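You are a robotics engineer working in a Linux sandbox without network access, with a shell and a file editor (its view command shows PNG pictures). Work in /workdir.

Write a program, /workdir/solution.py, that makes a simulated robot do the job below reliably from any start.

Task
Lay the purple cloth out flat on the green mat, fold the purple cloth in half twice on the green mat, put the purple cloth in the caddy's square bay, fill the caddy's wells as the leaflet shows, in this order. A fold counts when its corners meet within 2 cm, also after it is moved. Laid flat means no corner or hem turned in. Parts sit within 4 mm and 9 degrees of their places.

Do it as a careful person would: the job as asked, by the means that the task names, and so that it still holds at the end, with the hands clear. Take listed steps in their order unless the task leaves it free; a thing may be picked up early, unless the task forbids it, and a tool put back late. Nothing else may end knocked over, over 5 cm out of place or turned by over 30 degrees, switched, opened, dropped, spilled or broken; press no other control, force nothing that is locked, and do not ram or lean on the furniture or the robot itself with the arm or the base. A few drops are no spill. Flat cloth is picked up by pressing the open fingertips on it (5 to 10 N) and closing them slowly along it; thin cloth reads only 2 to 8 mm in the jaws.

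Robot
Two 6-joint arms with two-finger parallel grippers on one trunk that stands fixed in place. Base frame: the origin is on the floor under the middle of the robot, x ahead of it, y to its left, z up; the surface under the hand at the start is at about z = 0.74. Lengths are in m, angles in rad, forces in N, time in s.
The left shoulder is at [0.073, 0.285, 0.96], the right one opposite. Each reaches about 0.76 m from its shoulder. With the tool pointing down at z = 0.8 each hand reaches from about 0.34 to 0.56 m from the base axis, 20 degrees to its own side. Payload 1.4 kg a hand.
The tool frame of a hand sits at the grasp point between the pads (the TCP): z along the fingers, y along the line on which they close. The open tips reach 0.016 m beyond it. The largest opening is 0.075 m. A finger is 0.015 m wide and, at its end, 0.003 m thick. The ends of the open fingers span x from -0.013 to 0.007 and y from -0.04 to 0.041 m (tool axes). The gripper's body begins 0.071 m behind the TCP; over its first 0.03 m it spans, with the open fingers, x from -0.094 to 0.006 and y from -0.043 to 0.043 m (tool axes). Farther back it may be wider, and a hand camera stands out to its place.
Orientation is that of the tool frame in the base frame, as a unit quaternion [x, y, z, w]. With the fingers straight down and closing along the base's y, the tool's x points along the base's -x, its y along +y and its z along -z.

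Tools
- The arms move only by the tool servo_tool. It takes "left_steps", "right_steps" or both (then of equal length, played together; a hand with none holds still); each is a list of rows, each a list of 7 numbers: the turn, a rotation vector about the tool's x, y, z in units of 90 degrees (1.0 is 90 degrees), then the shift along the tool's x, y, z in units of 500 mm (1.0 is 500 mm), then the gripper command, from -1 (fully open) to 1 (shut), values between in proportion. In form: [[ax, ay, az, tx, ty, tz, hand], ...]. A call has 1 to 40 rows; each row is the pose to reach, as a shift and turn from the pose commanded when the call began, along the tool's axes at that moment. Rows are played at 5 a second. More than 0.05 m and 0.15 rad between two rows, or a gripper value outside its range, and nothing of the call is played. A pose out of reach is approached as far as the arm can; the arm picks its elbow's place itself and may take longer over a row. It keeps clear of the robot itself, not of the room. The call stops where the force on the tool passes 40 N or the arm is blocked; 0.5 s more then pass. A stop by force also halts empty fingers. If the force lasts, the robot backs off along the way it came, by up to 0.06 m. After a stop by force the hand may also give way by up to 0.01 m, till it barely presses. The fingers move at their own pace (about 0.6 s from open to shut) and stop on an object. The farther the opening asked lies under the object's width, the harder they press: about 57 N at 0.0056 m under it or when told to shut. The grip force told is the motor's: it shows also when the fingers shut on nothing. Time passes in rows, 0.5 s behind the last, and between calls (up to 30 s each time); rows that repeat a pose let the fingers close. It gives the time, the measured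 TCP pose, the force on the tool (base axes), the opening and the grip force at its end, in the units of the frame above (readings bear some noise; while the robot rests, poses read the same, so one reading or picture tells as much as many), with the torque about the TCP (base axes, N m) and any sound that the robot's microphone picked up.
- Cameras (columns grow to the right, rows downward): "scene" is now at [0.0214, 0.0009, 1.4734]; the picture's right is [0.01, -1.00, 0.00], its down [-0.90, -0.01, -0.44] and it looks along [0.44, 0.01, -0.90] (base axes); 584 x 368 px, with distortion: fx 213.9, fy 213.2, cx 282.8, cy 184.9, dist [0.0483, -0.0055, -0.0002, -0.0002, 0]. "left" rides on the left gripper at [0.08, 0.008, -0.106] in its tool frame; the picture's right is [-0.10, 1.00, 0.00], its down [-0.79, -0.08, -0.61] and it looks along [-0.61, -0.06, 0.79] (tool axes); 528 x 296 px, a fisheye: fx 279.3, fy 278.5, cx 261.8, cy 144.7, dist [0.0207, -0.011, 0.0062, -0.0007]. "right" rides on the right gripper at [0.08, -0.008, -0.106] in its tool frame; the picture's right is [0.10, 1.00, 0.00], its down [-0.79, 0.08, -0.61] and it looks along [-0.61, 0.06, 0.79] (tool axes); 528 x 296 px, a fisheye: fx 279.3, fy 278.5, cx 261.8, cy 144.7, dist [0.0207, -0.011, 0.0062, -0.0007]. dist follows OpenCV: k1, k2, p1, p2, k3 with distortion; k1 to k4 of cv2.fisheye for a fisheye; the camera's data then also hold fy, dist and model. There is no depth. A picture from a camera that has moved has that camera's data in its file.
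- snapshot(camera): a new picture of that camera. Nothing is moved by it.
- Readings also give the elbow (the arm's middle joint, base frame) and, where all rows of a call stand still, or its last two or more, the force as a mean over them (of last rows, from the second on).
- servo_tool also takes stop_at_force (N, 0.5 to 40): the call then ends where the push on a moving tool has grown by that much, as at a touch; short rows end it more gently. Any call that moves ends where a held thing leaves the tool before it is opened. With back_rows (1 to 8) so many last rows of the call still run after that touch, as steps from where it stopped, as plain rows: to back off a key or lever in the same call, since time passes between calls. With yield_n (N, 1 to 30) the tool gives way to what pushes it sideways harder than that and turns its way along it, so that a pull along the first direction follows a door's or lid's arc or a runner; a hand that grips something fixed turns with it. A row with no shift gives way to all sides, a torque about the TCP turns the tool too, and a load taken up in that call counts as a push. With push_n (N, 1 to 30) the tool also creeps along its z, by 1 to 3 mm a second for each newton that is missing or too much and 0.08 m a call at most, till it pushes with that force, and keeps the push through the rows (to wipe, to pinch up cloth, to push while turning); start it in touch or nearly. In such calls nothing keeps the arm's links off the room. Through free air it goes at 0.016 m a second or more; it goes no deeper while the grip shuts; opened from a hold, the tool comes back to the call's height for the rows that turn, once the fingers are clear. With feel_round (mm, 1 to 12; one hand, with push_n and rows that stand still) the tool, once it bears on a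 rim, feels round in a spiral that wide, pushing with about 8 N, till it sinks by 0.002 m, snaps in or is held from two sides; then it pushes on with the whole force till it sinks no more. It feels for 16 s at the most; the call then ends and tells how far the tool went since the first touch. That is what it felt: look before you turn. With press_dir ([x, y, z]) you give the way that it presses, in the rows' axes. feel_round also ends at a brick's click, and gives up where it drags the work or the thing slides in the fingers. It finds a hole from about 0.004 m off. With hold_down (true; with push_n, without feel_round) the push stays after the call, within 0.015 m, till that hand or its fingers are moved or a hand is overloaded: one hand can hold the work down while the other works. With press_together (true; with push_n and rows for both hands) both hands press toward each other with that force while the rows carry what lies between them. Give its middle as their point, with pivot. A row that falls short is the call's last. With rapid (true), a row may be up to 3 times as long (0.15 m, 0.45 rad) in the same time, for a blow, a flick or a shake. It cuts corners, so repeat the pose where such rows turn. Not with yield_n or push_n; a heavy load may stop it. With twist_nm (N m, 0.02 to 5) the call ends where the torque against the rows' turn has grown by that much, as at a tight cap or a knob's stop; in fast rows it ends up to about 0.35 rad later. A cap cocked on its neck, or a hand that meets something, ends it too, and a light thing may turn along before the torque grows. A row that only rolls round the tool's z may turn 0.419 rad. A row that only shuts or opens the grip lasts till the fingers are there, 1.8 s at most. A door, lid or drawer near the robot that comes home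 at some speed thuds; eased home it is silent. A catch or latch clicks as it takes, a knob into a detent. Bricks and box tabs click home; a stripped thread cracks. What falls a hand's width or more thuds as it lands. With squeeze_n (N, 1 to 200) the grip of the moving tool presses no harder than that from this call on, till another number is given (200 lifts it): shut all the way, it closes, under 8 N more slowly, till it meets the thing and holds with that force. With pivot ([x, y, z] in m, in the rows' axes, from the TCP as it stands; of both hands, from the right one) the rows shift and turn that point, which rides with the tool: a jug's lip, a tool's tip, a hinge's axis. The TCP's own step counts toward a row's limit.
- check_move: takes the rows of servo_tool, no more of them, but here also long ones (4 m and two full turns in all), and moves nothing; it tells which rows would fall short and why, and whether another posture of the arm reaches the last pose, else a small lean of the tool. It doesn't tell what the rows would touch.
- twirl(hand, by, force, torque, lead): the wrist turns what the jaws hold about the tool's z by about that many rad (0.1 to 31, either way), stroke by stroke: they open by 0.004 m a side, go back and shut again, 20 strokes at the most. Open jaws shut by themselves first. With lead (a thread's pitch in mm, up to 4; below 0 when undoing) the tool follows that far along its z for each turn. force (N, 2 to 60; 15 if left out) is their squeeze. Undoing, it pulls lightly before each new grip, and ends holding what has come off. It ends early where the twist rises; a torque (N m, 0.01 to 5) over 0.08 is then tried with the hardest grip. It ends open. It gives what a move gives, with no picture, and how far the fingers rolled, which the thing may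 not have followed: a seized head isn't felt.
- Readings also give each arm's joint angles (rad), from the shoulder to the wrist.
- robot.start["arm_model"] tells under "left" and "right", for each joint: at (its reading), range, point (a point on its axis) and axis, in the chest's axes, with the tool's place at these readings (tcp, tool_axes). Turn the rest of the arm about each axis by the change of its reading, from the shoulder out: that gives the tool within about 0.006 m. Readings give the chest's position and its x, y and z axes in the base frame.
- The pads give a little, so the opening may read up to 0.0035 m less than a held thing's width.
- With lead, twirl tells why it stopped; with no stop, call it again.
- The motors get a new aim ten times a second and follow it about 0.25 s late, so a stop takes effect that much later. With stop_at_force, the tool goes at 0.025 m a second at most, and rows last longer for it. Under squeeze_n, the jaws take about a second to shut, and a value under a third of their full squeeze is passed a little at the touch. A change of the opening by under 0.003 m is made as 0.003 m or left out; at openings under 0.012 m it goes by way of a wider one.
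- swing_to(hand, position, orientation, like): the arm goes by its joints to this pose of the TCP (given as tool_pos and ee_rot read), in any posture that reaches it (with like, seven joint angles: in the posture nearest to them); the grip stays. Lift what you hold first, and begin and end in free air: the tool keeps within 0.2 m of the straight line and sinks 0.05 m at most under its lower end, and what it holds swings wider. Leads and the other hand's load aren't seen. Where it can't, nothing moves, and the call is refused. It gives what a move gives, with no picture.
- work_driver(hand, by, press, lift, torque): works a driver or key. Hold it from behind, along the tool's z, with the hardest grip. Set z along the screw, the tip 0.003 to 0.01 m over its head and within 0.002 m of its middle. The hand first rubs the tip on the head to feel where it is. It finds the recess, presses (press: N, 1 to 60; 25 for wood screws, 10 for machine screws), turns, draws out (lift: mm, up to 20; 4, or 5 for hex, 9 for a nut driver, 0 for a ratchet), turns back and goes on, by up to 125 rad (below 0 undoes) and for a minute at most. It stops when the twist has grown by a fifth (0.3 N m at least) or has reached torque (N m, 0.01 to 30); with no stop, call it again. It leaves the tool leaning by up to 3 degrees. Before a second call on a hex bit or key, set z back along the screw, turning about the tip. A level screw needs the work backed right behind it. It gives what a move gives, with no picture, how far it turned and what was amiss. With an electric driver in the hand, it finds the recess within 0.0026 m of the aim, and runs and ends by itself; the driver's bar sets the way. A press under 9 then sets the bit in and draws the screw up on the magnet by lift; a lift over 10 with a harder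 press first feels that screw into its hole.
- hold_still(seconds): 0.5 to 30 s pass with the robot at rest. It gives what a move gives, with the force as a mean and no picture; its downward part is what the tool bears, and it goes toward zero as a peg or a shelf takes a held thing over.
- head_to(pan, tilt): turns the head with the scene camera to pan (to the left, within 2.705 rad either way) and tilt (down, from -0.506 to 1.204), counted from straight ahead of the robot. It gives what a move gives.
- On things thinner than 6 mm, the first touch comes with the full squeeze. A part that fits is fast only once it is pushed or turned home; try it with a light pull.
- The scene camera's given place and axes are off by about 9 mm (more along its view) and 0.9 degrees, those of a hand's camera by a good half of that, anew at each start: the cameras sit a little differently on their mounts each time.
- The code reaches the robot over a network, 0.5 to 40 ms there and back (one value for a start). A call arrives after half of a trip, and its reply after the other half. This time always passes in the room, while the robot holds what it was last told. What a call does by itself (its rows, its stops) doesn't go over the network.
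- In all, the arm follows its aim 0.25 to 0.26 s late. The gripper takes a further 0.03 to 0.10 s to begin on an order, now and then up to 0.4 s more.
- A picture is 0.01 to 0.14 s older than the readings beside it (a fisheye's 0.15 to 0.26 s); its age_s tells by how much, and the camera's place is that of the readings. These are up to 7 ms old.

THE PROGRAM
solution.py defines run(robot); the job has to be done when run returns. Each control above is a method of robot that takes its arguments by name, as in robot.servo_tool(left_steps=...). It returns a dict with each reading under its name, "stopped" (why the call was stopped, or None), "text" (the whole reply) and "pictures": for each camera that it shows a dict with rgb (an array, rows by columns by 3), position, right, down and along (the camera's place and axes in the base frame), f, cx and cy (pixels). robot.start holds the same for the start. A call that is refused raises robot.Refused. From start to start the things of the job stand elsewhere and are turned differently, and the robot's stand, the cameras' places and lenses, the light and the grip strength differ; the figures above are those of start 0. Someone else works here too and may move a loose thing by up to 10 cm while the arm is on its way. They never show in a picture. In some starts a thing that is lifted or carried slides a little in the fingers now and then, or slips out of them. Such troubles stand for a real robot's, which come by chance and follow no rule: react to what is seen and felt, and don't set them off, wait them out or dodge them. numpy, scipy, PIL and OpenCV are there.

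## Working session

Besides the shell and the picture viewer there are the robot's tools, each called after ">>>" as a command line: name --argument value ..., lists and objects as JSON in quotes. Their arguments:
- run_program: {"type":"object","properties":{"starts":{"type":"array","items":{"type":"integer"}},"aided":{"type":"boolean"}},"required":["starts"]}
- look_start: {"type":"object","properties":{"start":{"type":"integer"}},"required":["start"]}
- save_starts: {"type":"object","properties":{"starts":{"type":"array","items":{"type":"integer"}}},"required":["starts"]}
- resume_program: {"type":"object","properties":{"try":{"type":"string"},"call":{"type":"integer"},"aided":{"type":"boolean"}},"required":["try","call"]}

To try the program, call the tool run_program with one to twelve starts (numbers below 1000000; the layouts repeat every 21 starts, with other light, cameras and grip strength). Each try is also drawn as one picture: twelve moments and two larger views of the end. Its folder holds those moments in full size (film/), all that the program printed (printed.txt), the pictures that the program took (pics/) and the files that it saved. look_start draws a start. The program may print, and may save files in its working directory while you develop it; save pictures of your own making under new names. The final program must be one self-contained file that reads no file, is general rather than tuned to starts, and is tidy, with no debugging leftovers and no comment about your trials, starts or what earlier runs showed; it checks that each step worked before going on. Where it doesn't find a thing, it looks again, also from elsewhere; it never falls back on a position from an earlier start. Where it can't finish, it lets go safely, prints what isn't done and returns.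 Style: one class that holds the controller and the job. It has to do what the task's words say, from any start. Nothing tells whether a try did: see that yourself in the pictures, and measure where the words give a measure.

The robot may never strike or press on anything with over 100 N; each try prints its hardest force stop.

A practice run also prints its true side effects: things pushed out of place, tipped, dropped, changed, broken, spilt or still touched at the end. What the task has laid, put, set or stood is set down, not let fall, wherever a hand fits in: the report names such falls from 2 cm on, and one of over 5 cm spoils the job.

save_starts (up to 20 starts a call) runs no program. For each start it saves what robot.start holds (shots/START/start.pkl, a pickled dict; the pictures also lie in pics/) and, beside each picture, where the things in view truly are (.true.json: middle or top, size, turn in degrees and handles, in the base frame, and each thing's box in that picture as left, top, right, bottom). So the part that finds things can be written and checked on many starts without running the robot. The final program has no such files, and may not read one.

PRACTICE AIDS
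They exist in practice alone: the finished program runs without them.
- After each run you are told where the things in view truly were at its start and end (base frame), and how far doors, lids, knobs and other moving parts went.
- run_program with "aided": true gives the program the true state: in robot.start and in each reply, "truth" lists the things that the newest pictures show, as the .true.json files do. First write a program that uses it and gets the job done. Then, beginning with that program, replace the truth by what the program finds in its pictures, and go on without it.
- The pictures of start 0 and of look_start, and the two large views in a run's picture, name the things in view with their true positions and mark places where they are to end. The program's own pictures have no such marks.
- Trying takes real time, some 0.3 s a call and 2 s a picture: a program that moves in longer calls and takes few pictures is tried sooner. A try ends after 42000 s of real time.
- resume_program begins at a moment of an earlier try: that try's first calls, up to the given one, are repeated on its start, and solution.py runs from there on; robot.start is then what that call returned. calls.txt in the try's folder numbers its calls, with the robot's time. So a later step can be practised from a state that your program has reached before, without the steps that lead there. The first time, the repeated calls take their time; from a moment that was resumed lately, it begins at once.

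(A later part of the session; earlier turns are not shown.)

```bash
cd /workdir && cat src/p0_head.py && cat src/p3_ctl.py
```

```text
"""Lay the purple cloth flat, fold it twice, stow it in the caddy and fill the caddy's wells.

The green mat anchors the frame in which everything is measured. Each hand picture is
registered on the edges of the mat and the caddy, and these registrations keep a model of
each arm's errors up to date, so that all goals can be given as true poses.
"""
from collections import namedtuple
from contextlib import contextmanager, suppress
from functools import lru_cache
from itertools import combinations, product
from types import SimpleNamespace

import cv2
import numpy as np
from scipy.optimize import least_squares
from scipy.spatial.distance import cdist
from scipy.spatial.transform import Rotation

# ---- The robot -------------------------------------------------------------------------
SIDE = {"left": 1, "right": -1}
JOINT_RANGE = np.array([[-2.583, 3.019], [-1.536, 2.059], [0.035, 3.054],
                        [-1.536, 1.536], [0.035, 3.107], [-2.059, 2.059]])
JOINT_LAG = np.array([0.005, 0.016, 0.012, 0.007, 0.007, 0.006])
MOST_ROLL = 1.92
UPPER_ARM, FOREARM, WRIST_DROP = 0.264, np.array([0.245, 0.0, 0.06]), 0.074
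WRIST_TO_TCP = np.array([0.0439, 0.0, 0.1663])
DOWN = np.diag([-1.0, 1.0, -1.0])
UP = np.array([0.0, 0.0, 1.0])
FULL_OPENING = 0.075
TIP = np.array([0.0, 0.0, 0.016])
# Outline of the finger on the +y side as the hand camera sees it; y counts from its pad.
FINGER = np.array([[0.0082, 0.0221, -0.0532], [0.0072, 0.0071, -0.0141], [0.0054, 0.0033, 0.016],
                   [0.0046, 0.0007, 0.016], [-0.0052, 0.0006, 0.016], [-0.0166, 0.0003, 0.0004],
                   [-0.0393, 0.0008, -0.0276]])
# Balls round the wrist, the gripper, its camera and its fingers: place in the tool frame and radius.
HAND_BALLS = np.array([[-0.045, 0, -0.167, 0.055], [-0.042, 0, -0.068, 0.08], [0.082, 0, -0.118, 0.04], [-0.017, 0, -0.003, 0.052]])
SHOULDER_PLATE = ([-1, -0.42, 0.8], [0.146, 0.42, 0.845])
# Spread of an arm's errors: joint zeros, sag of joints 2 to 5, base place and tilt, tool place and tilt.
ARM_SPREAD = np.array([0.02, 0.03, 0.03, 0.04, 0.04, 0.04, 0.003, 0.003, 0.015, 0.015,
                       0.02, 0.02, 0.01, 0.012, 0.015, 0.02, 0.002, 0.002, 0.003, 0.007, 0.007, 0.007])

# ---- The things of the job -------------------------------------------------------------
TABLE_Z, MAT_Z, MAT_HALF = 0.74, 0.741, 0.22
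# The caddy's own frame: x away from the robot, y from the wells towards the square bay.
CADDY_HALF = np.array([0.0965, 0.1575])
BAY_MIDDLE, BAY_HALF, BAY_Z, WALL_Z = np.array([0.0, 0.061]), 0.0925, 0.745, 0.77
BLOCK_Z, WELL_Z = 0.766, 0.746
WELLS = np.array([[-0.060, -0.0665, 0.026], [0.002, -0.0665, 0.023], [0.060, -0.0665, 0.020],
                  [-0.068, -0.1265, 0.012], [-0.027, -0.1265, 0.014], [0.018, -0.1265, 0.016],
                  [0.066, -0.1265, 0.018]])
# The hands keep out of the room behind the caddy, where the leaflet leans.
LEAFLET_ROOM = ([0.135, -0.3, 0], [1, 0.3, 1.02])
# The parts by the leaflet's steps. For shares of the height, `profile` gives the share of the radius, `band` the
# edges of a label or lid, and `looks` the logarithms of red and blue over green and the brightness beside the table's.
Part = namedtuple("Part", "name step well radius height profile band looks")
TIN = (0, 0.91), (0.04, 0.97), (0.72, 0.97), (0.74, 1), (0.96, 1), (1, 0.94)
BOTTLE = (0, 0.9), (0.02, 1), (0.72, 1), (0.82, 0.58), (0.98, 0.58), (1, 0.52)
BRUSH = (0, 0.88), (0.02, 1), (0.6, 1), (0.62, 0.93), (0.74, 0.86), (0.98, 0.98), (1, 0.9)
PARTS = (
    Part("wax tin", 1, 0, 0.025, 0.040, TIN, (0.8,), ((0.4, 0.17, -0.4, 0.28), (0.7, 0.17, -0.45, 0.28), (1, 0.17, -0.35, 0.62))),
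    Part("chrome paste tin", 1, 1, 0.022, 0.040, TIN, (0.8,), ((0.4, 0.7, 0, 0.22), (0.7, 0.8, 0, 0.22), (1, 0.75, 0.03, 0.5))),
    Part("alloy polish bottle", 2, 2, 0.019, 0.085, BOTTLE, (0.46, 0.6),
         ((0.12, 0, -0.02, 0.55), (0.36, 0, -0.02, 0.67), (0.53, 0, -0.02, 0.34), (0.68, 0, 0, 0.75), (0.9, 0, 0, 0.85), (1, 0, 0, 1.3))),
    Part("touch-up paint bottle", 3, 3, 0.011, 0.060, BOTTLE, (0.44, 0.7),
         ((0.15, 0, -0.03, 0.22), (0.56, 0, 0, 0.55), (0.85, 0, 0, 0.2), (1, 0, 0, 0.33))),
    Part("spoke brush", 3, 4, 0.013, 0.075, BRUSH, (0.61, 0.74),
         ((0.15, 0.22, -0.36, 0.33), (0.48, 0.22, -0.36, 0.36), (0.88, 0.04, -0.03, 0.2), (1, 0.06, -0.04, 0.34))),
    Part("saddle soap bottle", 4, 6, 0.017, 0.080, BOTTLE, (0.24, 0.41),
         ((0.12, -0.3, -0.22, 0.27), (0.32, -0.05, -0.05, 0.5), (0.52, -0.4, -0.28, 0.3), (0.68, -0.4, -0.28, 0.32),
          (0.9, -0.48, -0.32, 0.3), (1, -0.4, -0.26, 0.52))),
    Part("visor spray bottle", 4, 5, 0.015, 0.090, BOTTLE, (0.24, 0.4),
         ((0.12, -0.22, 0.33, 0.3), (0.32, -0.03, 0.05, 0.55), (0.52, -0.28, 0.42, 0.36), (0.68, -0.3, 0.44, 0.37),
          (0.9, -0.4, 0.52, 0.33), (1, -0.3, 0.46, 0.54))))
CLOTH_SIDE, CLOTH_Z, STRIP_Z, STACK_Z, RAISED_Z = 0.30, 0.745, 0.747, 0.755, 0.763
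# A part is tilted by this angle as it enters its well.
DIP = 0.13
# The least x at which an upright hand can pinch a hem beside the robot's shoulder plate.
NEAREST_CORNER = (0.28, 0.32, 0.39, 0.45), (0.22, 0.25, 0.25, 0.215)
# In a bite at the cloth's edge, one fingertip comes down `depth` inside it and the other `outside` beside it.
# The soft arm is led into the cloth by `lead`, so that the outer fingertip slides and the inner one stays.
# The hand starts with `tilt`, and adds `tilting` to keep the outer fingertip down against the give of the wrist.
Bite = namedtuple("Bite", "depth outside tilt lead tilting")
CORNER_BITE = Bite(0.021, 0.011, 0.1, 0.005, 0)
STRIP_BITE = Bite(0.029, 0.011, 0.12, 0.021, 0.1)
STACK_BITE = Bite(0.027, 0.022, 0.15, 0.018, 0.13)
# A bite at a corner takes up this much of the cloth's length.
PLEAT = {"left": 0.0075, "right": 0.02}
# A hand that leans outwards as it bites keeps the side hem taut once it has straightened up.
BITE_LEAN = {"left": 0.1, "right": -0.45}
SPLAY = 0.1
# In the second fold, the fingers take the end of the strip this far from its corners.
STRIP_GRIP = 0.062
# Stations of the second fold: shift away from the corners' side, share of the way, height, tilt and roll.
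SECOND_FOLD = ((0, 0, 0.008, 0.1, 0), (0, 0.135, 0.065, 0.1, 0), (0, 0.31, 0.118, -0.05, 0),
               (0.012, 0.55, 0.134, -0.4, 0), (0.012, 0.81, 0.1, -0.85, 0.25), (-0.024, 0.96, 0.055, -1.1, 0.25),
               (-0.014, 1.02, 0.026, -1.1, 0.1), (0.001, 1.032, 0.018, -1.1, 0))
# The upper half is laid this far beyond the lower one, and patted back this far from the corners.
OVERLAP, PAT_SPOT = np.array([0.006, 0.005]), 0.016
STOW_OPENING = 0.046
# For a short and a long way to the bay, the folded cloth arrives straight if drawn this far from its edge's middle.
STOW_ASIDE = (0.3, 0.45), (0.001, -0.006)
# It trails as if it ran on an axle this far behind the fingers.
TOWED_LENGTH = 0.1
# In the first fold, the hands start to lay the hanging cloth down this far before the middle of its place.
STRIP_START = 0.155
# A corner of the cloth's outline as seen from `eye`; `share` tells how much of a disc round it is cloth.
Corner = namedtuple("Corner", "point outward share eye")


class Trouble(Exception):
    """A step did not work out."""


class NoRoom(Trouble):
    """A part is so hemmed in that the hand cannot move it."""


class Packer:
    """Controls the two arms and does the job with them."""

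    def __init__(self, robot):
        self.robot = robot
        self.reply = robot.start
        self.command = {hand: self.joints(hand) for hand in SIDE}
        self.adrift = set(SIDE)
        self.opening = {hand: FULL_OPENING for hand in SIDE}
        self.errors = {hand: np.zeros(len(ARM_SPREAD)) for hand in SIDE}
        self.mount = {hand: camera_on_tool(hand, np.zeros(6)) for hand in SIDE}
        self.sightings = {hand: [] for hand in SIDE}
        self.scene_change = np.zeros(6)
        self.pan = self.gaze = None
        self.mat = self.sheet = None
        self.caddy = None
        self.folds = 0
        self.poses, self.held = {}, {}
        self.seated, self.lost, self.failed_grips = [], {}, []

    # ---- Moving the arms ---------------------------------------------------------------
    def read_pose(self, hand):
        return (np.array(self.reply[hand + "_tool_pos"], float),
                Rotation.from_quat(self.reply[hand + "_ee_rot"]).as_matrix())

    def joints(self, hand):
        return inverse(hand, self.read_pose(hand))[0]

    def pose(self, hand):
        """The true place of the fingertips and the tool's true axes, as far as they are known."""
        point, axes = true_pose(hand, self.joints(hand), self.errors[hand])
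        return point + axes @ TIP, axes

    def width(self, hand):
        return self.reply[hand + "_gripper_width"]

    def solve(self, hand, pose):
        """The joint readings at which the fingertips are truly at `pose`, and the reach left over."""
        goal = reading = pose[0] - pose[1] @ TIP, pose[1]
        for _ in range(3):
            q = inverse(hand, reading)[0]
            read, true = forward(hand, q), true_pose(hand, q, self.errors[hand])
            reading = goal[0] + read[0] - true[0], read[1] @ true[1].T @ goal[1]
        return inverse(hand, reading)

    def reach(self, hand, tip, axes, spare=0.08, give=0.0):
        """The pose with the fingertips at `tip` that the arm can take with the least change of `axes`.

        Where no axes will do, the tips may fall short by up to `give`.
        """
        q = self.solve(hand, (tip, axes))[0]
        read, true = forward(hand, q), true_pose(hand, q, self.errors[hand])
        across, stretch = towards(bearing(hand, tip) - np.pi / 2), unit(np.cross(axes[:, 2], tip - arm_base(hand)))
        for lean, hinge in product(np.arange(0, 1.5, 0.02), (stretch, -across, across, towards(np.pi / 2))):
            trial = turn(lean * hinge) @ axes
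            for _ in range(2):
                q, margin = inverse(hand, (tip - trial @ TIP + read[0] - true[0], read[1] @ true[1].T @ trial))
                trial = trial @ about_z(SIDE[hand] * (q[5] - np.clip(q[5], -MOST_ROLL, MOST_ROLL)))
            if margin > spare - 0.05 and self.solve(hand, (tip, trial))[1] > spare:
                return tip, trial
        if give > 0:
            return self.reach(hand, tip + 0.006 * unit(arm_base(hand) + [0.3, 0, 0] - tip), axes, spare, give - 0.006)
        raise Trouble(f"the {hand} hand cannot reach {np.round(tip, 2).tolist()}")

    def choose(self, hand, options, opening, moved=(), room=(-1, 0.004)):
        """The cheapest of these options (cost, poses, ...) whose poses the arm reaches with room for fingers and hand."""
        for option in sorted(options, key=lambda option: option[0]):
            if all(inverse(hand, (pose[0] - pose[1] @ TIP, pose[1]))[1] > -0.2 and self.solve(hand, pose)[1] > 0.1
                   and np.greater(self.clearance(pose, opening, moved), room).all() for pose in option[1]):
                return option[1:]
        raise Trouble(f"the {hand} hand has no pose with enough room")

    def play(self, commands, openings=None, **options):
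        """Plays equally long lists of joint commands. Tells whether they ran to their end."""
        count = len(next(iter(commands.values())))
        table = {hand: np.c_[np.r_[[self.command[hand]], rows],
                             np.r_[self.opening[hand],
                                   np.broadcast_to((openings or {}).get(hand, self.opening[hand]), count)]]
                 for hand, rows in commands.items()}

        def rows_at(hand, times):
            rows = np.array([np.interp(times, np.arange(count + 1), column) for column in table[hand].T]).T
            return rows, [forward(hand, row)[:2] for row in rows]

        times = np.arange(count + 1.0)
        for limits in ((0.047, 0.142), (0.049, 0.147), (0.049, 0.147)):
            sizes = np.max([[stride(a, b, *limits) for a, b in zip(poses, poses[1:])]
                            for _, poses in (rows_at(hand, times) for hand in table)], 0)
            times = np.concatenate([[0]] + [np.linspace(a, b, int(size) + 2)[1:] for a, b, size in zip(times, times[1:], sizes)])
        for chunk in np.array_split(times[1:], (len(times) + 38) // 40):
            steps = {}
            for hand in table:
                (point, axes, _), (rows, poses) = forward(hand, self.command[hand]), rows_at(hand, chunk)
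                steps[hand + "_steps"] = [np.r_[turn_of(axes.T @ pose[1]) / (np.pi / 2), axes.T @ (pose[0] - point) / 0.5,
                                                np.clip(1 - 2 * row[6] / FULL_OPENING, -1, 1)].tolist() for row, pose in zip(rows, poses)]
                self.command[hand], self.opening[hand] = rows[-1, :6], rows[-1, 6]
            self.reply = self.robot.servo_tool(**steps, **options)
            cut_short = self.reply["stopped"] or any("out of reach" in key for key in self.reply)
            if cut_short or "push_n" in options:
                self.command.update({hand: self.joints(hand) for hand in commands})
                self.adrift |= set(commands)
            if cut_short:
                return False
        return True

    def drive(self, paths, openings=None, rest=0, **options):
        """Takes the joints along their paths, leading each by as much as its friction holds it back."""
        commands = {}
        for hand, path in paths.items():
            last = self.joints(hand)
            lead, commands[hand] = self.command[hand] - last, []
            limits = np.clip(lead, -1.7 * JOINT_LAG, -JOINT_LAG), np.clip(lead, JOINT_LAG, 1.7 * JOINT_LAG)
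            for q in list(path) + [path[-1]] * rest:
                lead, last = np.clip(lead + 3 * (q - last), *limits), q
                commands[hand].append(q + lead)
        return self.play(commands, openings, **options)

    def follow(self, routes, step=0.03, openings=None, rest=0, adapt=False, **options):
        """Moves the fingertips in straight lines, the hands passing their n-th poses together.

        With `adapt` the hands lean and roll away from the given axes where their reach calls for it.
        """
        paths, last = {hand: [] for hand in routes}, {hand: self.pose(hand) for hand in routes}
        for stage in zip(*routes.values()):
            goals = dict(zip(routes, stage))
            count = 1 + int(max(stride(last[hand], goals[hand], step, min(0.12, 6 * step)) for hand in goals))
            for hand, goal in goals.items():
                poses = [between(last[hand], goal, (i + 1) / count) for i in range(count)]
                paths[hand] += [self.solve(hand, self.reach(hand, *pose, give=0.03) if adapt else pose)[0]
                                for pose in poses]
            last = goals
        return self.drive(paths, openings, rest, **options)

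    def swing(self, goals, openings=None, rest=0):
        """Moves the hands through free air, each joint turning evenly."""
        ends = {hand: (self.joints(hand), self.solve(hand, goal)[0]) for hand, goal in goals.items()}
        count = 1
        for hand in goals:
            poses = [forward(hand, q)[:2] for q in np.linspace(*ends[hand], 9)]
            count = max(count, 1 + int(8 * max(stride(a, b, 0.045, 0.135) for a, b in zip(poses, poses[1:]))))
        return self.drive({hand: np.linspace(*ends[hand], count + 1)[1:] for hand in goals}, openings, rest)

    def settle(self, goals, tolerance=0.0015, tries=3):
        """Works off what the joints' friction leaves between the fingertips and their goal points, unless something holds them up."""
        for _ in range(tries):
            commands = {}
            for hand, goal in goals.items():
                miss, (point, axes), q = goal - self.pose(hand)[0], self.read_pose(hand), self.joints(hand)
                if np.linalg.norm(miss) > tolerance and unit(miss) @ self.reply[hand + "_force"] > -12:
                    change = inverse(hand, (point + miss, axes))[0] - q
                    slack = np.maximum(JOINT_LAG - np.sign(change) * (self.command[hand] - q), 0)
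                    commands[hand] = [self.command[hand] + change + 0.8 * slack * np.clip(change / 0.002, -1, 1)]
            if not commands or not self.play(commands):
                return

    def press(self, hands, force=7.0):
        """Lowers fingertips that are about to touch till they bear on what lies under them."""
        heights = {hand: np.inf for hand in hands}
        for _ in range(8):
            commands = {}
            for hand, before in heights.items():
                heights[hand], push = self.pose(hand)[0][2], self.reply[hand + "_force"][2]
                if push < force or (push < 2 * force and before - heights[hand] > 0.0012):
                    point, axes, _ = forward(hand, self.command[hand])
                    depth = np.clip(0.0015 * (force - push), 0.003, 0.008)
                    commands[hand] = [inverse(hand, (point - depth * UP, axes))[0]]
            if not commands or not self.play(commands):
                return

    def grip(self, openings, rows=1, **options):
        widths = {hand: np.linspace(self.opening[hand], end, rows + 1)[1:] for hand, end in openings.items()}
        return (self.play({hand: [self.command[hand]] * rows for hand in openings}, widths, **options)
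                or self.play({hand: [self.command[hand]] for hand in openings}, openings, **options))

    def rise(self, *hands, z=0.9):
        """Lifts the hands clear, and there pins down any command that a stop has left unknown."""
        poses = {hand: self.pose(hand) for hand in hands}
        routes = {hand: [(at_height(tip, z), axes)] for hand, (tip, axes) in poses.items() if tip[2] < z - 0.01}
        if routes:
            self.follow(routes, 0.03, adapt=True)
        for hand in sorted(self.adrift & set(hands)):
            q = self.joints(hand)
            with suppress(self.robot.Refused):
                self.reply = self.robot.swing_to(
                    hand=hand, position=list(self.reply[hand + "_tool_pos"]),
                    orientation=list(self.reply[hand + "_ee_rot"]), like=list(self.reply[hand + "_joint angles"]))
                self.command[hand] = q
                self.adrift.remove(hand)

    def park(self, *hands):
        """Takes the hands out of the scene camera's sight."""
        hands = hands or tuple(SIDE)
        self.rise(*hands)
        self.swing({hand: (arm_base(hand) + [0.02, 0.23 * SIDE[hand], 0.015], tool_axes(1.48 * SIDE[hand], 0.1))
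                    for hand in hands}, {hand: FULL_OPENING for hand in hands})

    # ---- Looking -----------------------------------------------------------------------
    def snapshot(self, camera):
        view = make_view(self.robot.snapshot(camera=camera)["pictures"][camera])
        if camera in SIDE:
            read_axes = view.pose[1] @ camera_on_tool(camera, np.zeros(6))[1].T
            view.joints, view.opening = inverse(camera, (self.read_pose(camera)[0], read_axes))[0], self.width(camera)
        return view

    def landmarks(self, eye, things):
        edges = mat_edges(self.mat) if "mat" in things else []
        if "caddy" in things and np.linalg.norm(eye[:2] - self.caddy[:2]) < 0.42:
            edges += caddy_edges(self.caddy, eye, self.seated)
        return edges

    def turn_head(self, pan):
        if pan != self.pan:
            self.robot.head_to(pan=float(pan), tilt=1.0)
            self.reply, self.pan = self.robot.hold_still(seconds=0.5), pan

    def scene(self, aside=0.0):
        """A picture from the head, registered on the mat."""
        self.turn_head(self.gaze + aside)
        view = self.snapshot("scene")
        given = view.pose

        def pose_for(change):
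            return compose(given, nudged((np.zeros(3), np.eye(3)), self.scene_change + change))

        change, _, count = fit_edges(view, pose_for, lambda eye: mat_edges(self.mat),
                                     np.array([0.002] * 3 + [0.004] * 3), (4, 2.5))
        view.pose = pose_for(change if count > 30 else np.zeros(6))
        return view

    def look(self, hand, things=("mat", "caddy")):
        """A picture from a resting hand, registered on the edges of these things."""
        self.reply = self.robot.hold_still(seconds=0.5)
        view = self.snapshot(hand)
        self.register(hand, view, things)
        return view

    def register(self, hand, view, things, coarse=False):
        """Finds the hand's true pose from its picture, and learns the arm's errors from it."""
        mount = self.mount[hand]
        tool, fingers = true_pose(hand, view.joints, self.errors[hand]), hand_mask(view, mount, view.opening)
        view.pose = compose(tool, mount)
        view.hidden = np.max([fingers] + [part_mask(view, part, compose(tool, (foot + TIP, axes))) for part, (foot, axes) in self.held.items()]
                             + [part_mask(view, part, pose) / 2 for part, pose in self.poses.items() if part not in self.held], 0)
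        spread, reaches, rings = np.array([0.003] * 3 + [0.007] * 3), (7, 4, 2.5), 1 if "mat" in things else 2
        if coarse:
            spread, reaches, rings = np.array([0.015] * 3 + [0.05] * 3), (45, 30, 18, 10, 6, 3, 2.5), 0
        change, weight, view.support = search_edges(view, lambda change: compose(nudged(tool, change), mount),
                                                    lambda eye: self.landmarks(eye, things), spread, reaches, rings)
        view.tool, view.hidden = nudged(tool, change), fingers
        view.pose = compose(view.tool, mount)
        if view.support >= 25:
            certainty = np.linalg.inv(4 * np.linalg.inv(weight + np.diag(spread ** -2.0) / 50)
                                      + np.diag([0.0008] * 3 + [0.002] * 3) ** 2)
            self.sightings[hand].append((view.joints, view.tool, np.linalg.cholesky(certainty).T))
            self.fit_arm(hand)

    def fit_arm(self, hand):
        """Fits the arm's errors to its sightings, most closely in postures like the last one."""
        errors, last = self.errors[hand], self.sightings[hand][-1][0]
        for _ in range(3):
            slopes, misses = [np.diag(1 / ARM_SPREAD)], [-errors / ARM_SPREAD]
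            for q, seen, weight in self.sightings[hand][-40:]:
                pose, slope = true_pose(hand, q, errors, slopes=True)
                miss = weight @ np.r_[seen[0] - pose[0], turn_of(seen[1] @ pose[1].T)]
                trust = 1 / np.sqrt(1 + miss @ miss / 12) / np.hypot(1, np.linalg.norm(q - last) / 0.3)
                slopes.append(trust * weight @ slope)
                misses.append(trust * miss)
            errors = errors + np.linalg.lstsq(np.concatenate(slopes), np.concatenate(misses), rcond=None)[0]
        self.errors[hand] = errors

    def viewpoint(self, hand, target, away=0.3, roll=0.0, lowest=0.865, slant=0.0):
        """A reachable pose from which the hand's camera sees `target` just clear of the fingertips."""
        facing, (eye, lens) = bearing(hand, target), self.mount[hand]
        sight, options = unit(lens @ [0, -0.27, 1]), []
        for swivel, lean in product((0, 0.5, -0.5, 1, -1), np.arange(-0.7, 0.75, 0.05)):
            axes = tool_axes(facing, lean, roll + swivel)
            cost = abs(np.arccos(-(axes @ sight)[2]) - slant) + abs(swivel)
            options += [(cost + 3 * extra, (target - axes @ (eye + (away + extra) * sight - TIP), axes))
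                        for extra in np.arange(0, 0.2, 0.02)]
        for _, pose in sorted(options, key=lambda option: option[0]):
            if pose[0][2] >= lowest and distance(hand, pose[0]) > 0.15 and inverse(hand, (pose[0] - pose[1] @ TIP, pose[1]))[1] > 0.25:
                return pose
        raise Trouble(f"the {hand} hand cannot look at {np.round(target, 2).tolist()}")

    def find_mat(self):
        """Turns the head till the mat is found, then centres it between mat and caddy."""
        for pan in (0.0, 0.6, -0.6):
            self.turn_head(pan)
            view = self.snapshot("scene")
            steps = np.arange(-1.0, 1.0, 0.004)
            points = grid((0, 0, 0), steps[steps > 0.05], steps, MAT_Z)
            green = cv2.morphologyEx((sample(view.green, project(view, points)) > 0.5).astype(np.uint8),
                                     cv2.MORPH_OPEN, np.ones((5, 5), np.uint8))
            count, labels, stats, _ = cv2.connectedComponentsWithStats(green)
            if count < 2 or stats[1:, 4].max() * 0.004 ** 2 < 0.08:
                continue
            patch = points[labels == 1 + stats[1:, 4].argmax()]
            yaw = wrap(np.radians(cv2.minAreaRect(patch[:, :2].astype(np.float32))[2]), np.pi / 2)
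            square = local(patch, (0, 0, yaw))
            middle = place([square[:, 0].max() - MAT_HALF, square[:, 1].min() + MAT_HALF, 0], (0, 0, yaw))
            self.mat = np.r_[middle[:2], yaw]
            self.gaze = heading(place([0, -0.2, TABLE_Z], self.mat))
            self.turn_head(self.gaze)
            view = self.snapshot("scene")
            given, frame = view.pose, self.mat

            def pose_for(change):
                eye, axes = compose(given, nudged((np.zeros(3), np.eye(3)), change))
                moved = frame + change[6:]
                return place(local(eye, moved), frame), about_z(-change[8]) @ axes

            change, _, count = fit_edges(view, pose_for, lambda eye: mat_edges(frame),
                                         np.array([0.007] * 3 + [0.01] * 3 + [0.05, 0.05, 0.1]), (12, 7, 4, 2.5))
            if count > 60:
                self.mat, self.scene_change = frame + change[6:], change[:6]
                return
        raise Trouble("the green mat is not to be seen")

    def calibrate(self, hand):
        """Learns how the camera sits on the hand and how the arm errs, from views of the mat."""
        corner = place([-0.08, -0.1 if hand == "left" else -0.22, MAT_Z], self.mat)
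        shots = [(corner, 0.36, 0.0, 0.6), (corner, 0.36, 1.0, 0.6), (corner, 0.36, -1.0, 0.6),
                 (place([0.18, -0.2, MAT_Z], self.mat), 0.3, 0.0, 0.8),
                 (place([0.16, 0.16 if hand == "left" else -0.2, MAT_Z], self.mat), 0.3, 0.5 * SIDE[hand], 0.5),
                 (place([-0.15, -0.2, MAT_Z], self.mat), 0.3, -0.4, 0.3)]
        views = []
        for target, away, roll, slant in shots:
            with suppress(Trouble):
                pose = self.viewpoint(hand, target, away, roll, 0.885, slant)
                self.swing({hand: pose}, {hand: 0.0 if len(views) % 2 else FULL_OPENING}, rest=2)
                views.append(self.snapshot(hand))
        shift, spread = np.zeros(6), np.array([0.004] * 3 + [0.006] * 3)
        for reach in (22, 12, 6, 3, 2):
            matches = [(view, *match_edges(view, finger_edges(view.opening), reach, camera_on_tool(hand, shift)))
                       for view in views]

            def misfit(trial):
                mount = camera_on_tool(hand, trial)
                return np.concatenate([((project(view, points, mount) - pixels) * normals).sum(1) * 4 / reach
                                       for view, points, pixels, normals in matches] + [trial / spread])

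            shift = least_squares(misfit, shift, loss="soft_l1", x_scale=spread).x
        self.mount[hand] = camera_on_tool(hand, shift)
        for coarse in (True, True, False):
            self.sightings[hand] = []
            for view in views:
                self.register(hand, view, ("mat",), coarse)
        if len(self.sightings[hand]) < 3:
            raise Trouble(f"the {hand} hand's camera does not find the mat")
```

```bash
cd /workdir && sed -n 1,290p src/p4_cloth.py
```

```text
    # ---- Handling the cloth ------------------------------------------------------------
    def survey_cloth(self):
        """The cloth's outline as the head sees it with the hands out of the way."""
        self.park()
        for pan in (0.0, 0.5, -0.5):
            shape = cloth_shape(self.scene(pan), self.mat, np.arange(-0.36, 0.36, 0.002),
                                np.arange(-0.72, 0.4, 0.002), CLOTH_Z)
            if shape is not None and shape.area > 0.005:
                return shape
        raise Trouble("the purple cloth is not to be seen")

    def hover(self, goals, opening, rise=0.06):
        """Brings the hands over their poses from above."""
        self.rise(*goals, z=0.86)
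        self.swing({hand: self.reach(hand, at_height(tip, 0.9), axes) for hand, (tip, axes) in goals.items()},
                   dict.fromkeys(goals, opening))
        self.follow({hand: [(tip + rise * UP, axes)] for hand, (tip, axes) in goals.items()}, adapt=True)

    def touch_down(self, goals, force, clear):
        """Lines the fingertips up `clear` over their poses, and sets them down with this force."""
        above = {hand: (tip + clear * UP, axes) for hand, (tip, axes) in goals.items()}
        self.follow({hand: [pose] for hand, pose in above.items()}, 0.012)
        self.settle({hand: pose[0] for hand, pose in above.items()}, 0.002)
        self.follow({hand: [pose] for hand, pose in goals.items()}, 0.01)
        if force:
            self.press(goals, force)

    def plan_bite(self, hand, edge, closing, bite, flipped, best_lean=0.0):
        """The pose with one fingertip beside the cloth's edge and the other on the cloth, leaning only sideways."""
        options, span = [], bite.depth + bite.outside
        for lean, swivel in product(np.arange(-0.8, 0.96, 0.05), (0, 0.15, -0.15, 0.3, -0.3)):
            axes = jaw_axes(closing + swivel, bite.tilt, lean, flipped)
            inner = at_height(edge + bite.depth * towards(closing), MAT_Z + 0.005 * abs(axes[2, 0]) + np.tan(bite.tilt) * span / 2)
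            options.append((abs(lean - best_lean) + 1.5 * abs(swivel), [(inner - span / 2 * towards(closing + swivel), axes)]))
        return self.choose(hand, options, span / np.cos(bite.tilt))[0][0]

    def bite(self, goals, closing, bite):
        """Pins the cloth with the inner fingertips and slowly brings the outer ones up to them. Gives the pinned spots."""
        self.grip(dict.fromkeys(goals, bite.depth + bite.outside))
        self.touch_down(goals, 7.0, 0.018)
        pinned = {}
        for _ in range(3):
            shares = np.r_[np.linspace(0, 1, 2 + int(max(map(self.width, goals)) / 0.007)), 1]
            commands = {}
            for hand in goals:
                tip, axes = self.pose(hand)
                slide = self.width(hand) / 2 * axes[:, 1] * np.sign(axes[:, 1] @ towards(closing))
                pinned.setdefault(hand, tip + slide)
                point, axes, _ = forward(hand, self.command[hand])
                tilted = turn(bite.tilting * towards(closing - np.pi / 2)) @ axes
                point = point + (axes - tilted) @ TIP + bite.lead * towards(closing)
                commands[hand] = [inverse(hand, (point + share * slide * [1, 1, 0], tilted))[0] for share in shares]
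            if self.play(commands, {hand: self.width(hand) * (1 - shares) for hand in goals}, squeeze_n=20):
                break
            self.opening.update({hand: self.width(hand) for hand in goals})
            self.press(goals)
        self.grip(dict.fromkeys(goals, 0.0), squeeze_n=200)
        return pinned

    def left_behind(self, hand, edge, closing, depth):
        """Whether a layer of the cloth still lies on the mat between `edge` and this depth."""
        view = self.look(hand)
        pixels = project(view, grid((*edge[:2], closing), np.linspace(depth / 2, depth, 8), np.linspace(-0.008, 0.008, 5), CLOTH_Z))
        return (sample(view.purple, pixels) * (1 - sample(view.hidden, pixels, 1))).mean() > 0.4

    def holds_cloth(self, hand):
        return self.opening[hand] == 0 and self.width(hand) > 0.0008

    def carry(self, routes, step=0.02):
        done = self.follow(routes, step, adapt=True)
        if not all(self.holds_cloth(hand) for hand in routes):
            raise Trouble("the cloth slipped out of the fingers")
        if not done and any(np.linalg.norm(self.pose(hand)[0] - route[-1][0]) > 0.04 for hand, route in routes.items()):
            raise Trouble("an arm was held up while it carried the cloth")

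    def put_down_cloth(self):
        """Lays whatever the hands still hold of the cloth out on the mat and lets go."""
        holding = [hand for hand in SIDE if self.holds_cloth(hand)]
        empty = [hand for hand in SIDE if hand not in holding]
        if empty:
            self.grip({hand: max(0.03, self.opening[hand]) for hand in empty})
            self.park(*empty)
        if holding:
            routes = {}
            for hand in holding:
                tip, axes = self.pose(hand)
                y = 0.12 * SIDE[hand] * (len(holding) - 1)
                stops = [[0.1, y, tip[2]], [-0.12, y, 0.765]] if tip[2] > 0.82 else [local(at_height(tip, 0.76), self.sheet)]
                routes[hand] = [(place(stop, self.sheet), axes) for stop in stops]
            self.follow(routes, 0.02, adapt=True)
            self.grip({hand: 0.03 for hand in holding}, 3)
            self.park(*holding)

    @contextmanager
    def handling_cloth(self):
        """Frees the hands if the step within fails, so that another can be tried."""
        try:
            yield
        except Trouble as trouble:
            print(f"Trying again, as {trouble}.")
            self.put_down_cloth()

    # ---- Laying the cloth flat ---------------------------------------------------------
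    def touchdown(self, sheet):
        """The farthest place (x and y in `sheet`) from which the hands can start to draw the hanging cloth down."""
        spots = np.array(list(product(np.arange(0, 0.221, 0.005), (0, -0.02, -0.04, 0.02, 0.04), [0])))
        fine = local(place(spots, sheet), self.mat)[:, 0] < np.where(spots[:, 1] < 0, 0.19, 0.235)
        for hand, side in SIDE.items():
            fine &= np.linalg.norm((place(spots + [0.018, 0.138 * side, 0], sheet) - arm_base(hand))[:, :2], axis=1) < 0.775
        return spots[np.argmax(fine + np.minimum(spots[:, 0], 0.19) + 0.1 * spots[:, 0] - 0.3 * np.abs(spots[:, 1])), :2]

    def best_place(self, half, strains):
        """The frame on the mat, for a cloth of these half sides, at which the strains that it gives are least."""
        frames = [np.r_[place([x, y, 0], self.mat)[:2], self.mat[2] + yaw]
                  for x, y, yaw in product(np.linspace(-0.11, 0.11, 21), np.linspace(-0.055, 0.055, 11), np.linspace(-0.3, 0.3, 7))
                  if (np.abs(about_z(yaw)[:2, :2]) @ half + np.abs([x, y])).max() < MAT_HALF - 0.0145]
        return min(frames, key=lambda frame: np.sum(np.maximum(strains(frame), 0) ** 2) + 0.05 * np.sum((frame - self.mat) ** 2))

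    def sheet_strains(self, frame):
        """What makes it hard for the arms to lay the open cloth here, and to take it up again."""
        near = {hand: place([-0.15, 0.15 * side, 0], frame) for hand, side in SIDE.items()}
        run_up, aside = self.touchdown(frame)
        return [0.21 - run_up, 8 * (0.17 - run_up), 0.5 * abs(aside), distance("right", near["right"]) - 0.48,
                *(weight * (least - point[0]) for point in near.values() for weight, least in ((0.4, 0.3), (8, 0.2)))]

    def strip_strains(self, frame):
        """What makes it hard for the arms to lay the cloth here in the first fold, and to fold it again."""
        start = place([[-STRIP_START, -0.15, 0], [-STRIP_START, 0.15, 0]], frame)
        return [10 * (0.195 - start[:, 0].min()), 5 * (-0.24 - local(start, self.mat)[:, 0].min()),
                2 * (distance("left", place([0, -0.14, 0], frame)) - 0.43), distance("right", place([0, -0.14, 0], frame)) - 0.55]

    def lies_open(self, shape):
        """Whether the cloth lies in one layer, with its near hem stretched out."""
        seen = cloth_box(shape, self.sheet[2])[2]
        return shape.area > 0.82 * CLOTH_SIDE ** 2 and np.linalg.norm(seen[1] - seen[0]) > 0.9 * CLOTH_SIDE

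    def lies_flat(self, shape):
        corners = cloth_box(shape, self.sheet[2])[2]
        sides = np.linalg.norm(corners - np.roll(corners, 1, 0), axis=1)
        diagonals = np.linalg.norm(corners[:2] - corners[2:], axis=1) / np.sqrt(2)
        # A corner under the robot's shoulder plate is seen cut off.
        least = 0.915 if corners[:, 0].min() > 0.195 else 0.88
        return (min(*sides, *diagonals) > least * CLOTH_SIDE and shape.area > 0.9 * CLOTH_SIDE ** 2
                and np.abs(local(corners, self.mat)[:, :2]).max() < MAT_HALF)

    def draw_away(self, shape):
        """Pulls the open cloth by a far corner till the near one is clear of the robot's body. Gives its outline."""
        for _ in range(2):
            sheet, _, seen = cloth_box(shape, self.sheet[2])
            side, near, far = min((1, seen[1], seen[2]), (-1, seen[0], seen[3]), key=lambda entry: entry[1][0])
            lacking = np.interp(abs(near[1]), *NEAREST_CORNER) - near[0]
            if lacking < 0:
                break
            edge, closing = far + 0.012 * unit(near - far), sheet[2] - side * np.pi / 2
            hand, shift = min(SIDE, key=lambda hand: distance(hand, edge)), min(lacking + 0.035, 0.085) * towards(sheet[2] - 0.1 * side)
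            goal = {hand: self.plan_bite(hand, edge, closing, CORNER_BITE, better_flipped(hand, (edge, closing)))}
            self.hover(goal, FULL_OPENING)
            pinned, axes = self.bite(goal, closing, CORNER_BITE._replace(lead=0.012))[hand], goal[hand][1]
            self.carry({hand: [(pinned + 0.015 * UP, axes), (pinned + 0.008 * UP + shift, axes)]}, 0.012)
            self.grip({hand: 0.025}, 2)
            shape = self.survey_cloth()
        return shape

    def choose_hem(self, shape):
        """The corners, for the right and the left hand, that most likely end one free hem."""
        options = []
        for pair in combinations(shape.corners, 2):
            right, left = sorted(pair, key=lambda corner: corner.point @ towards(self.mat[2] + 2.0))
            length = np.linalg.norm(right.point - left.point)
            if abs(length / CLOTH_SIDE - 0.96) < 0.1 and max(distance("right", right.point), distance("left", left.point)) < 0.72:
                shadow = hem_shadow(shape.view, right.point, left.point)
                height, bonus = (RAISED_Z, 0.2) if shadow > 0.18 else (CLOTH_Z, 0)
                options.append((shadow + bonus - 2 * (right.share + left.share),
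                                {"right": corner_at(right, height), "left": corner_at(left, height)}))
        if not options:
            raise Trouble("no free hem of the cloth is to be seen")
        return max(options, key=lambda option: option[0])[1]

    def inspect_corner(self, hand, corner):
        """The corner as the hand sees it from over the cloth, where it stands out against the table."""
        sight = towards(heading(corner.point - corner.eye)) + 0.7 * corner.outward
        roll = np.clip(wrap(heading(sight) - bearing(hand, corner.point)), -1.4, 1.4)
        self.rise(hand)
        self.swing({hand: self.viewpoint(hand, corner.point, 0.24, roll)}, {hand: FULL_OPENING})
        return corner_near(self.look(hand), corner.point, corner.outward).point

    def plan_scoop(self, hand, point, inward, flipped):
        """The fingertips' way for slipping one finger under a raised corner."""
        options = []
        for swivel, tilt, lean, flip in product((0, -0.25, -0.5, 0.25), (0.7, 0.55, 0.85, 1.0), np.arange(-0.6, 0.61, 0.15), (0, 1)):
            way, end = towards(inward + swivel), point + (0.025 - 0.008 * abs(lean)) * towards(inward) + 0.01 * abs(lean) * UP
            axes = jaw_axes(inward + swivel, tilt, lean, flip)
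            middle = 0.015 * axes[:, 1] * np.sign(axes[:, 1] @ way)
            poses = [(end - back * way + lift * UP + middle, axes) for back, lift in
                     ((0.036, 0.012), (0.036, -0.01), (0.008, -0.01), (0.006, 0.001))]
            room = self.clearance(poses[1], 0.03)[1]
            options.append((np.hypot(swivel, tilt - 0.7) + 2.5 * abs(lean) + 60 * max(0.015 - room, 0) + (flip != flipped), poses, flip))
        return self.choose(hand, options, 0.03, room=(-1, 0.002))

    def plan_nip(self, hand, tip, closing, flipped):
        """The most upright pose in which the hand can come down on `tip`."""
        options = []
        for swivel, lean, aside, flip in product((0, 0.2, -0.2, 0.4, -0.4), np.arange(0, 1.1, 0.05), (0, 0.5, -0.5, 1, -1), (0, 1)):
            axes = turn(lean * towards(bearing(hand, tip) + aside - np.pi / 2)) @ jaw_axes(closing + swivel, 0, 0, flip)
            options.append((abs(swivel) + lean + abs(axes[2, 1]) + 0.3 * (flip != flipped), [(tip, axes), (tip + 0.05 * UP, axes)], flip))
        return self.choose(hand, options, 0.04)

    def scoop_corner(self, hand, poses):
        """Slips one finger under a corner that lies on other layers, higher or lower till the jaws hold that layer alone."""
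        self.hover({hand: poses[0]}, 0.03, rise=0.03)
        self.look(hand)
        lift = 0
        for _ in range(3):
            self.follow({hand: poses[:1]}, 0.012)
            self.settle({hand: poses[0][0]}, 0.002)
            self.follow({hand: [(tip + lift * UP, axes) for tip, axes in poses[1:]]}, 0.006)
            self.grip({hand: 0.0}, 4, squeeze_n=200)
            if self.holds_cloth(hand) and self.width(hand) < 0.004:
                return
            lift += 0.005 if self.holds_cloth(hand) else -0.004
            self.grip({hand: 0.03}, 3)
        self.follow({hand: poses[:1]}, 0.012)

    def nip_corner(self, hand, pose, raised):
        """Takes a corner from above, with the fingers centred on the cloth's tip if that stands up."""
        tip, axes = pose
        self.hover({hand: pose}, 0.042)
        view, offsets = self.look(hand), np.outer(np.arange(-0.03, 0.031, 0.001), unit(axes[:, 1] * [1, 1, 0]))
        across = sample(view.purple, project(view, tip + 0.01 * UP + offsets))
        if across.sum() < 6:
            raise Trouble("a corner of the cloth is not where it was expected")
        tip = tip + raised * across @ offsets / across.sum()
        self.touch_down({hand: (tip, axes)}, 0 if raised else 7.0, 0.028)
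        self.grip({hand: 0.0}, 4, squeeze_n=200)

    def take_corner(self, hand, corner, facing):
        """Takes hold of a hem's corner. Gives the fingertips' offset from it, their spot on the hem and the hand's flip."""
        inward, closing, drawn_in = {"left": (-1.2, 0.2, 0.024), "right": (0.7, 0.5, -0.01)}[hand]
        point = self.inspect_corner(hand, corner)
        raised = point[2] > CLOTH_Z + 0.005
        flipped = better_flipped(hand, (point, facing + closing), (place([-0.13, 0.14 * SIDE[hand], 0], self.sheet), self.sheet[2]))
        if raised and hand == "right":
            with suppress(Trouble):
                poses, flipped = self.plan_scoop(hand, point, facing + closing, flipped)
                self.scoop_corner(hand, poses)
                offset = self.pose(hand)[0] - point
        if not self.holds_cloth(hand):
            offset = (0.012 if raised else 0.017) * towards(facing + inward)
            tip = at_height(point + offset, RAISED_Z - 0.016 if raised else MAT_Z)
            poses, flipped = self.plan_nip(hand, tip, facing + closing, flipped)
            self.nip_corner(hand, poses[0], raised)
        if not self.holds_cloth(hand):
            raise Trouble(f"the {hand} hand missed its corner of the cloth")
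        return offset, hem_spot(hand, offset + drawn_in * towards(facing), facing), flipped

    def carry_hem(self, hold, frame, stations, slack=-0.001):
        """Carries the hem's middle through stations: x and z in `frame`, the hands' tilt, and y if it is not 0."""
        routes = {hand: [(place([x, sum(y) - slack * SIDE[hand], z] + spot, frame), jaw_axes(frame[2], tilt, SPLAY * SIDE[hand], flipped))
                         for x, z, tilt, *y in stations] for hand, (spot, flipped) in hold.items()}
        self.carry(routes)
        return {hand: route[-1][0] for hand, route in routes.items()}

    def make_room(self, pivot):
        """Leans the left hand, and swings its corner about the hem's other end, till the right arm can pass."""
        tip, axes = self.pose("left")
        line = towards(bearing("right", pivot))
        share = np.clip((0.21 - (tip - pivot) @ np.cross(UP, line)) / 0.08, 0, 1)
        if share > 0.2:
            goal = at_height(pivot + about_z(-0.16 * share) @ (tip - pivot) * 0.98, tip[2] + 0.03)
            self.carry({"left": [(tip + 0.025 * UP, axes), (goal, turn(-0.4 * share * line) @ axes)]})

    def take_free_hem(self, hem):
        """Takes the crumpled cloth by the ends of one hem. Gives how the hands hold it, and the hem's frame."""
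        facing, hold, corners = heading(hem["left"].point - hem["right"].point) - np.pi / 2, {}, {}
        for hand in SIDE:
            offset, *hold[hand] = self.take_corner(hand, hem[hand], facing)
            if hand == "left":
                self.make_room(hem["right"].point)
            corners[hand] = self.pose(hand)[0] - offset
        return hold, hem_frame(corners)

    def take_near_hem(self, shape):
        """Takes the open cloth by its near corners. Gives how the hands hold it, and the hem's frame."""
        seen = cloth_box(self.draw_away(shape), self.sheet[2])[2]
        corners = {"right": seen[0], "left": seen[1]}
        facing = hem_frame(corners)[2]
        flips = {hand: better_flipped(hand, (corners[hand], facing)) for hand in SIDE}

        def bites():
```

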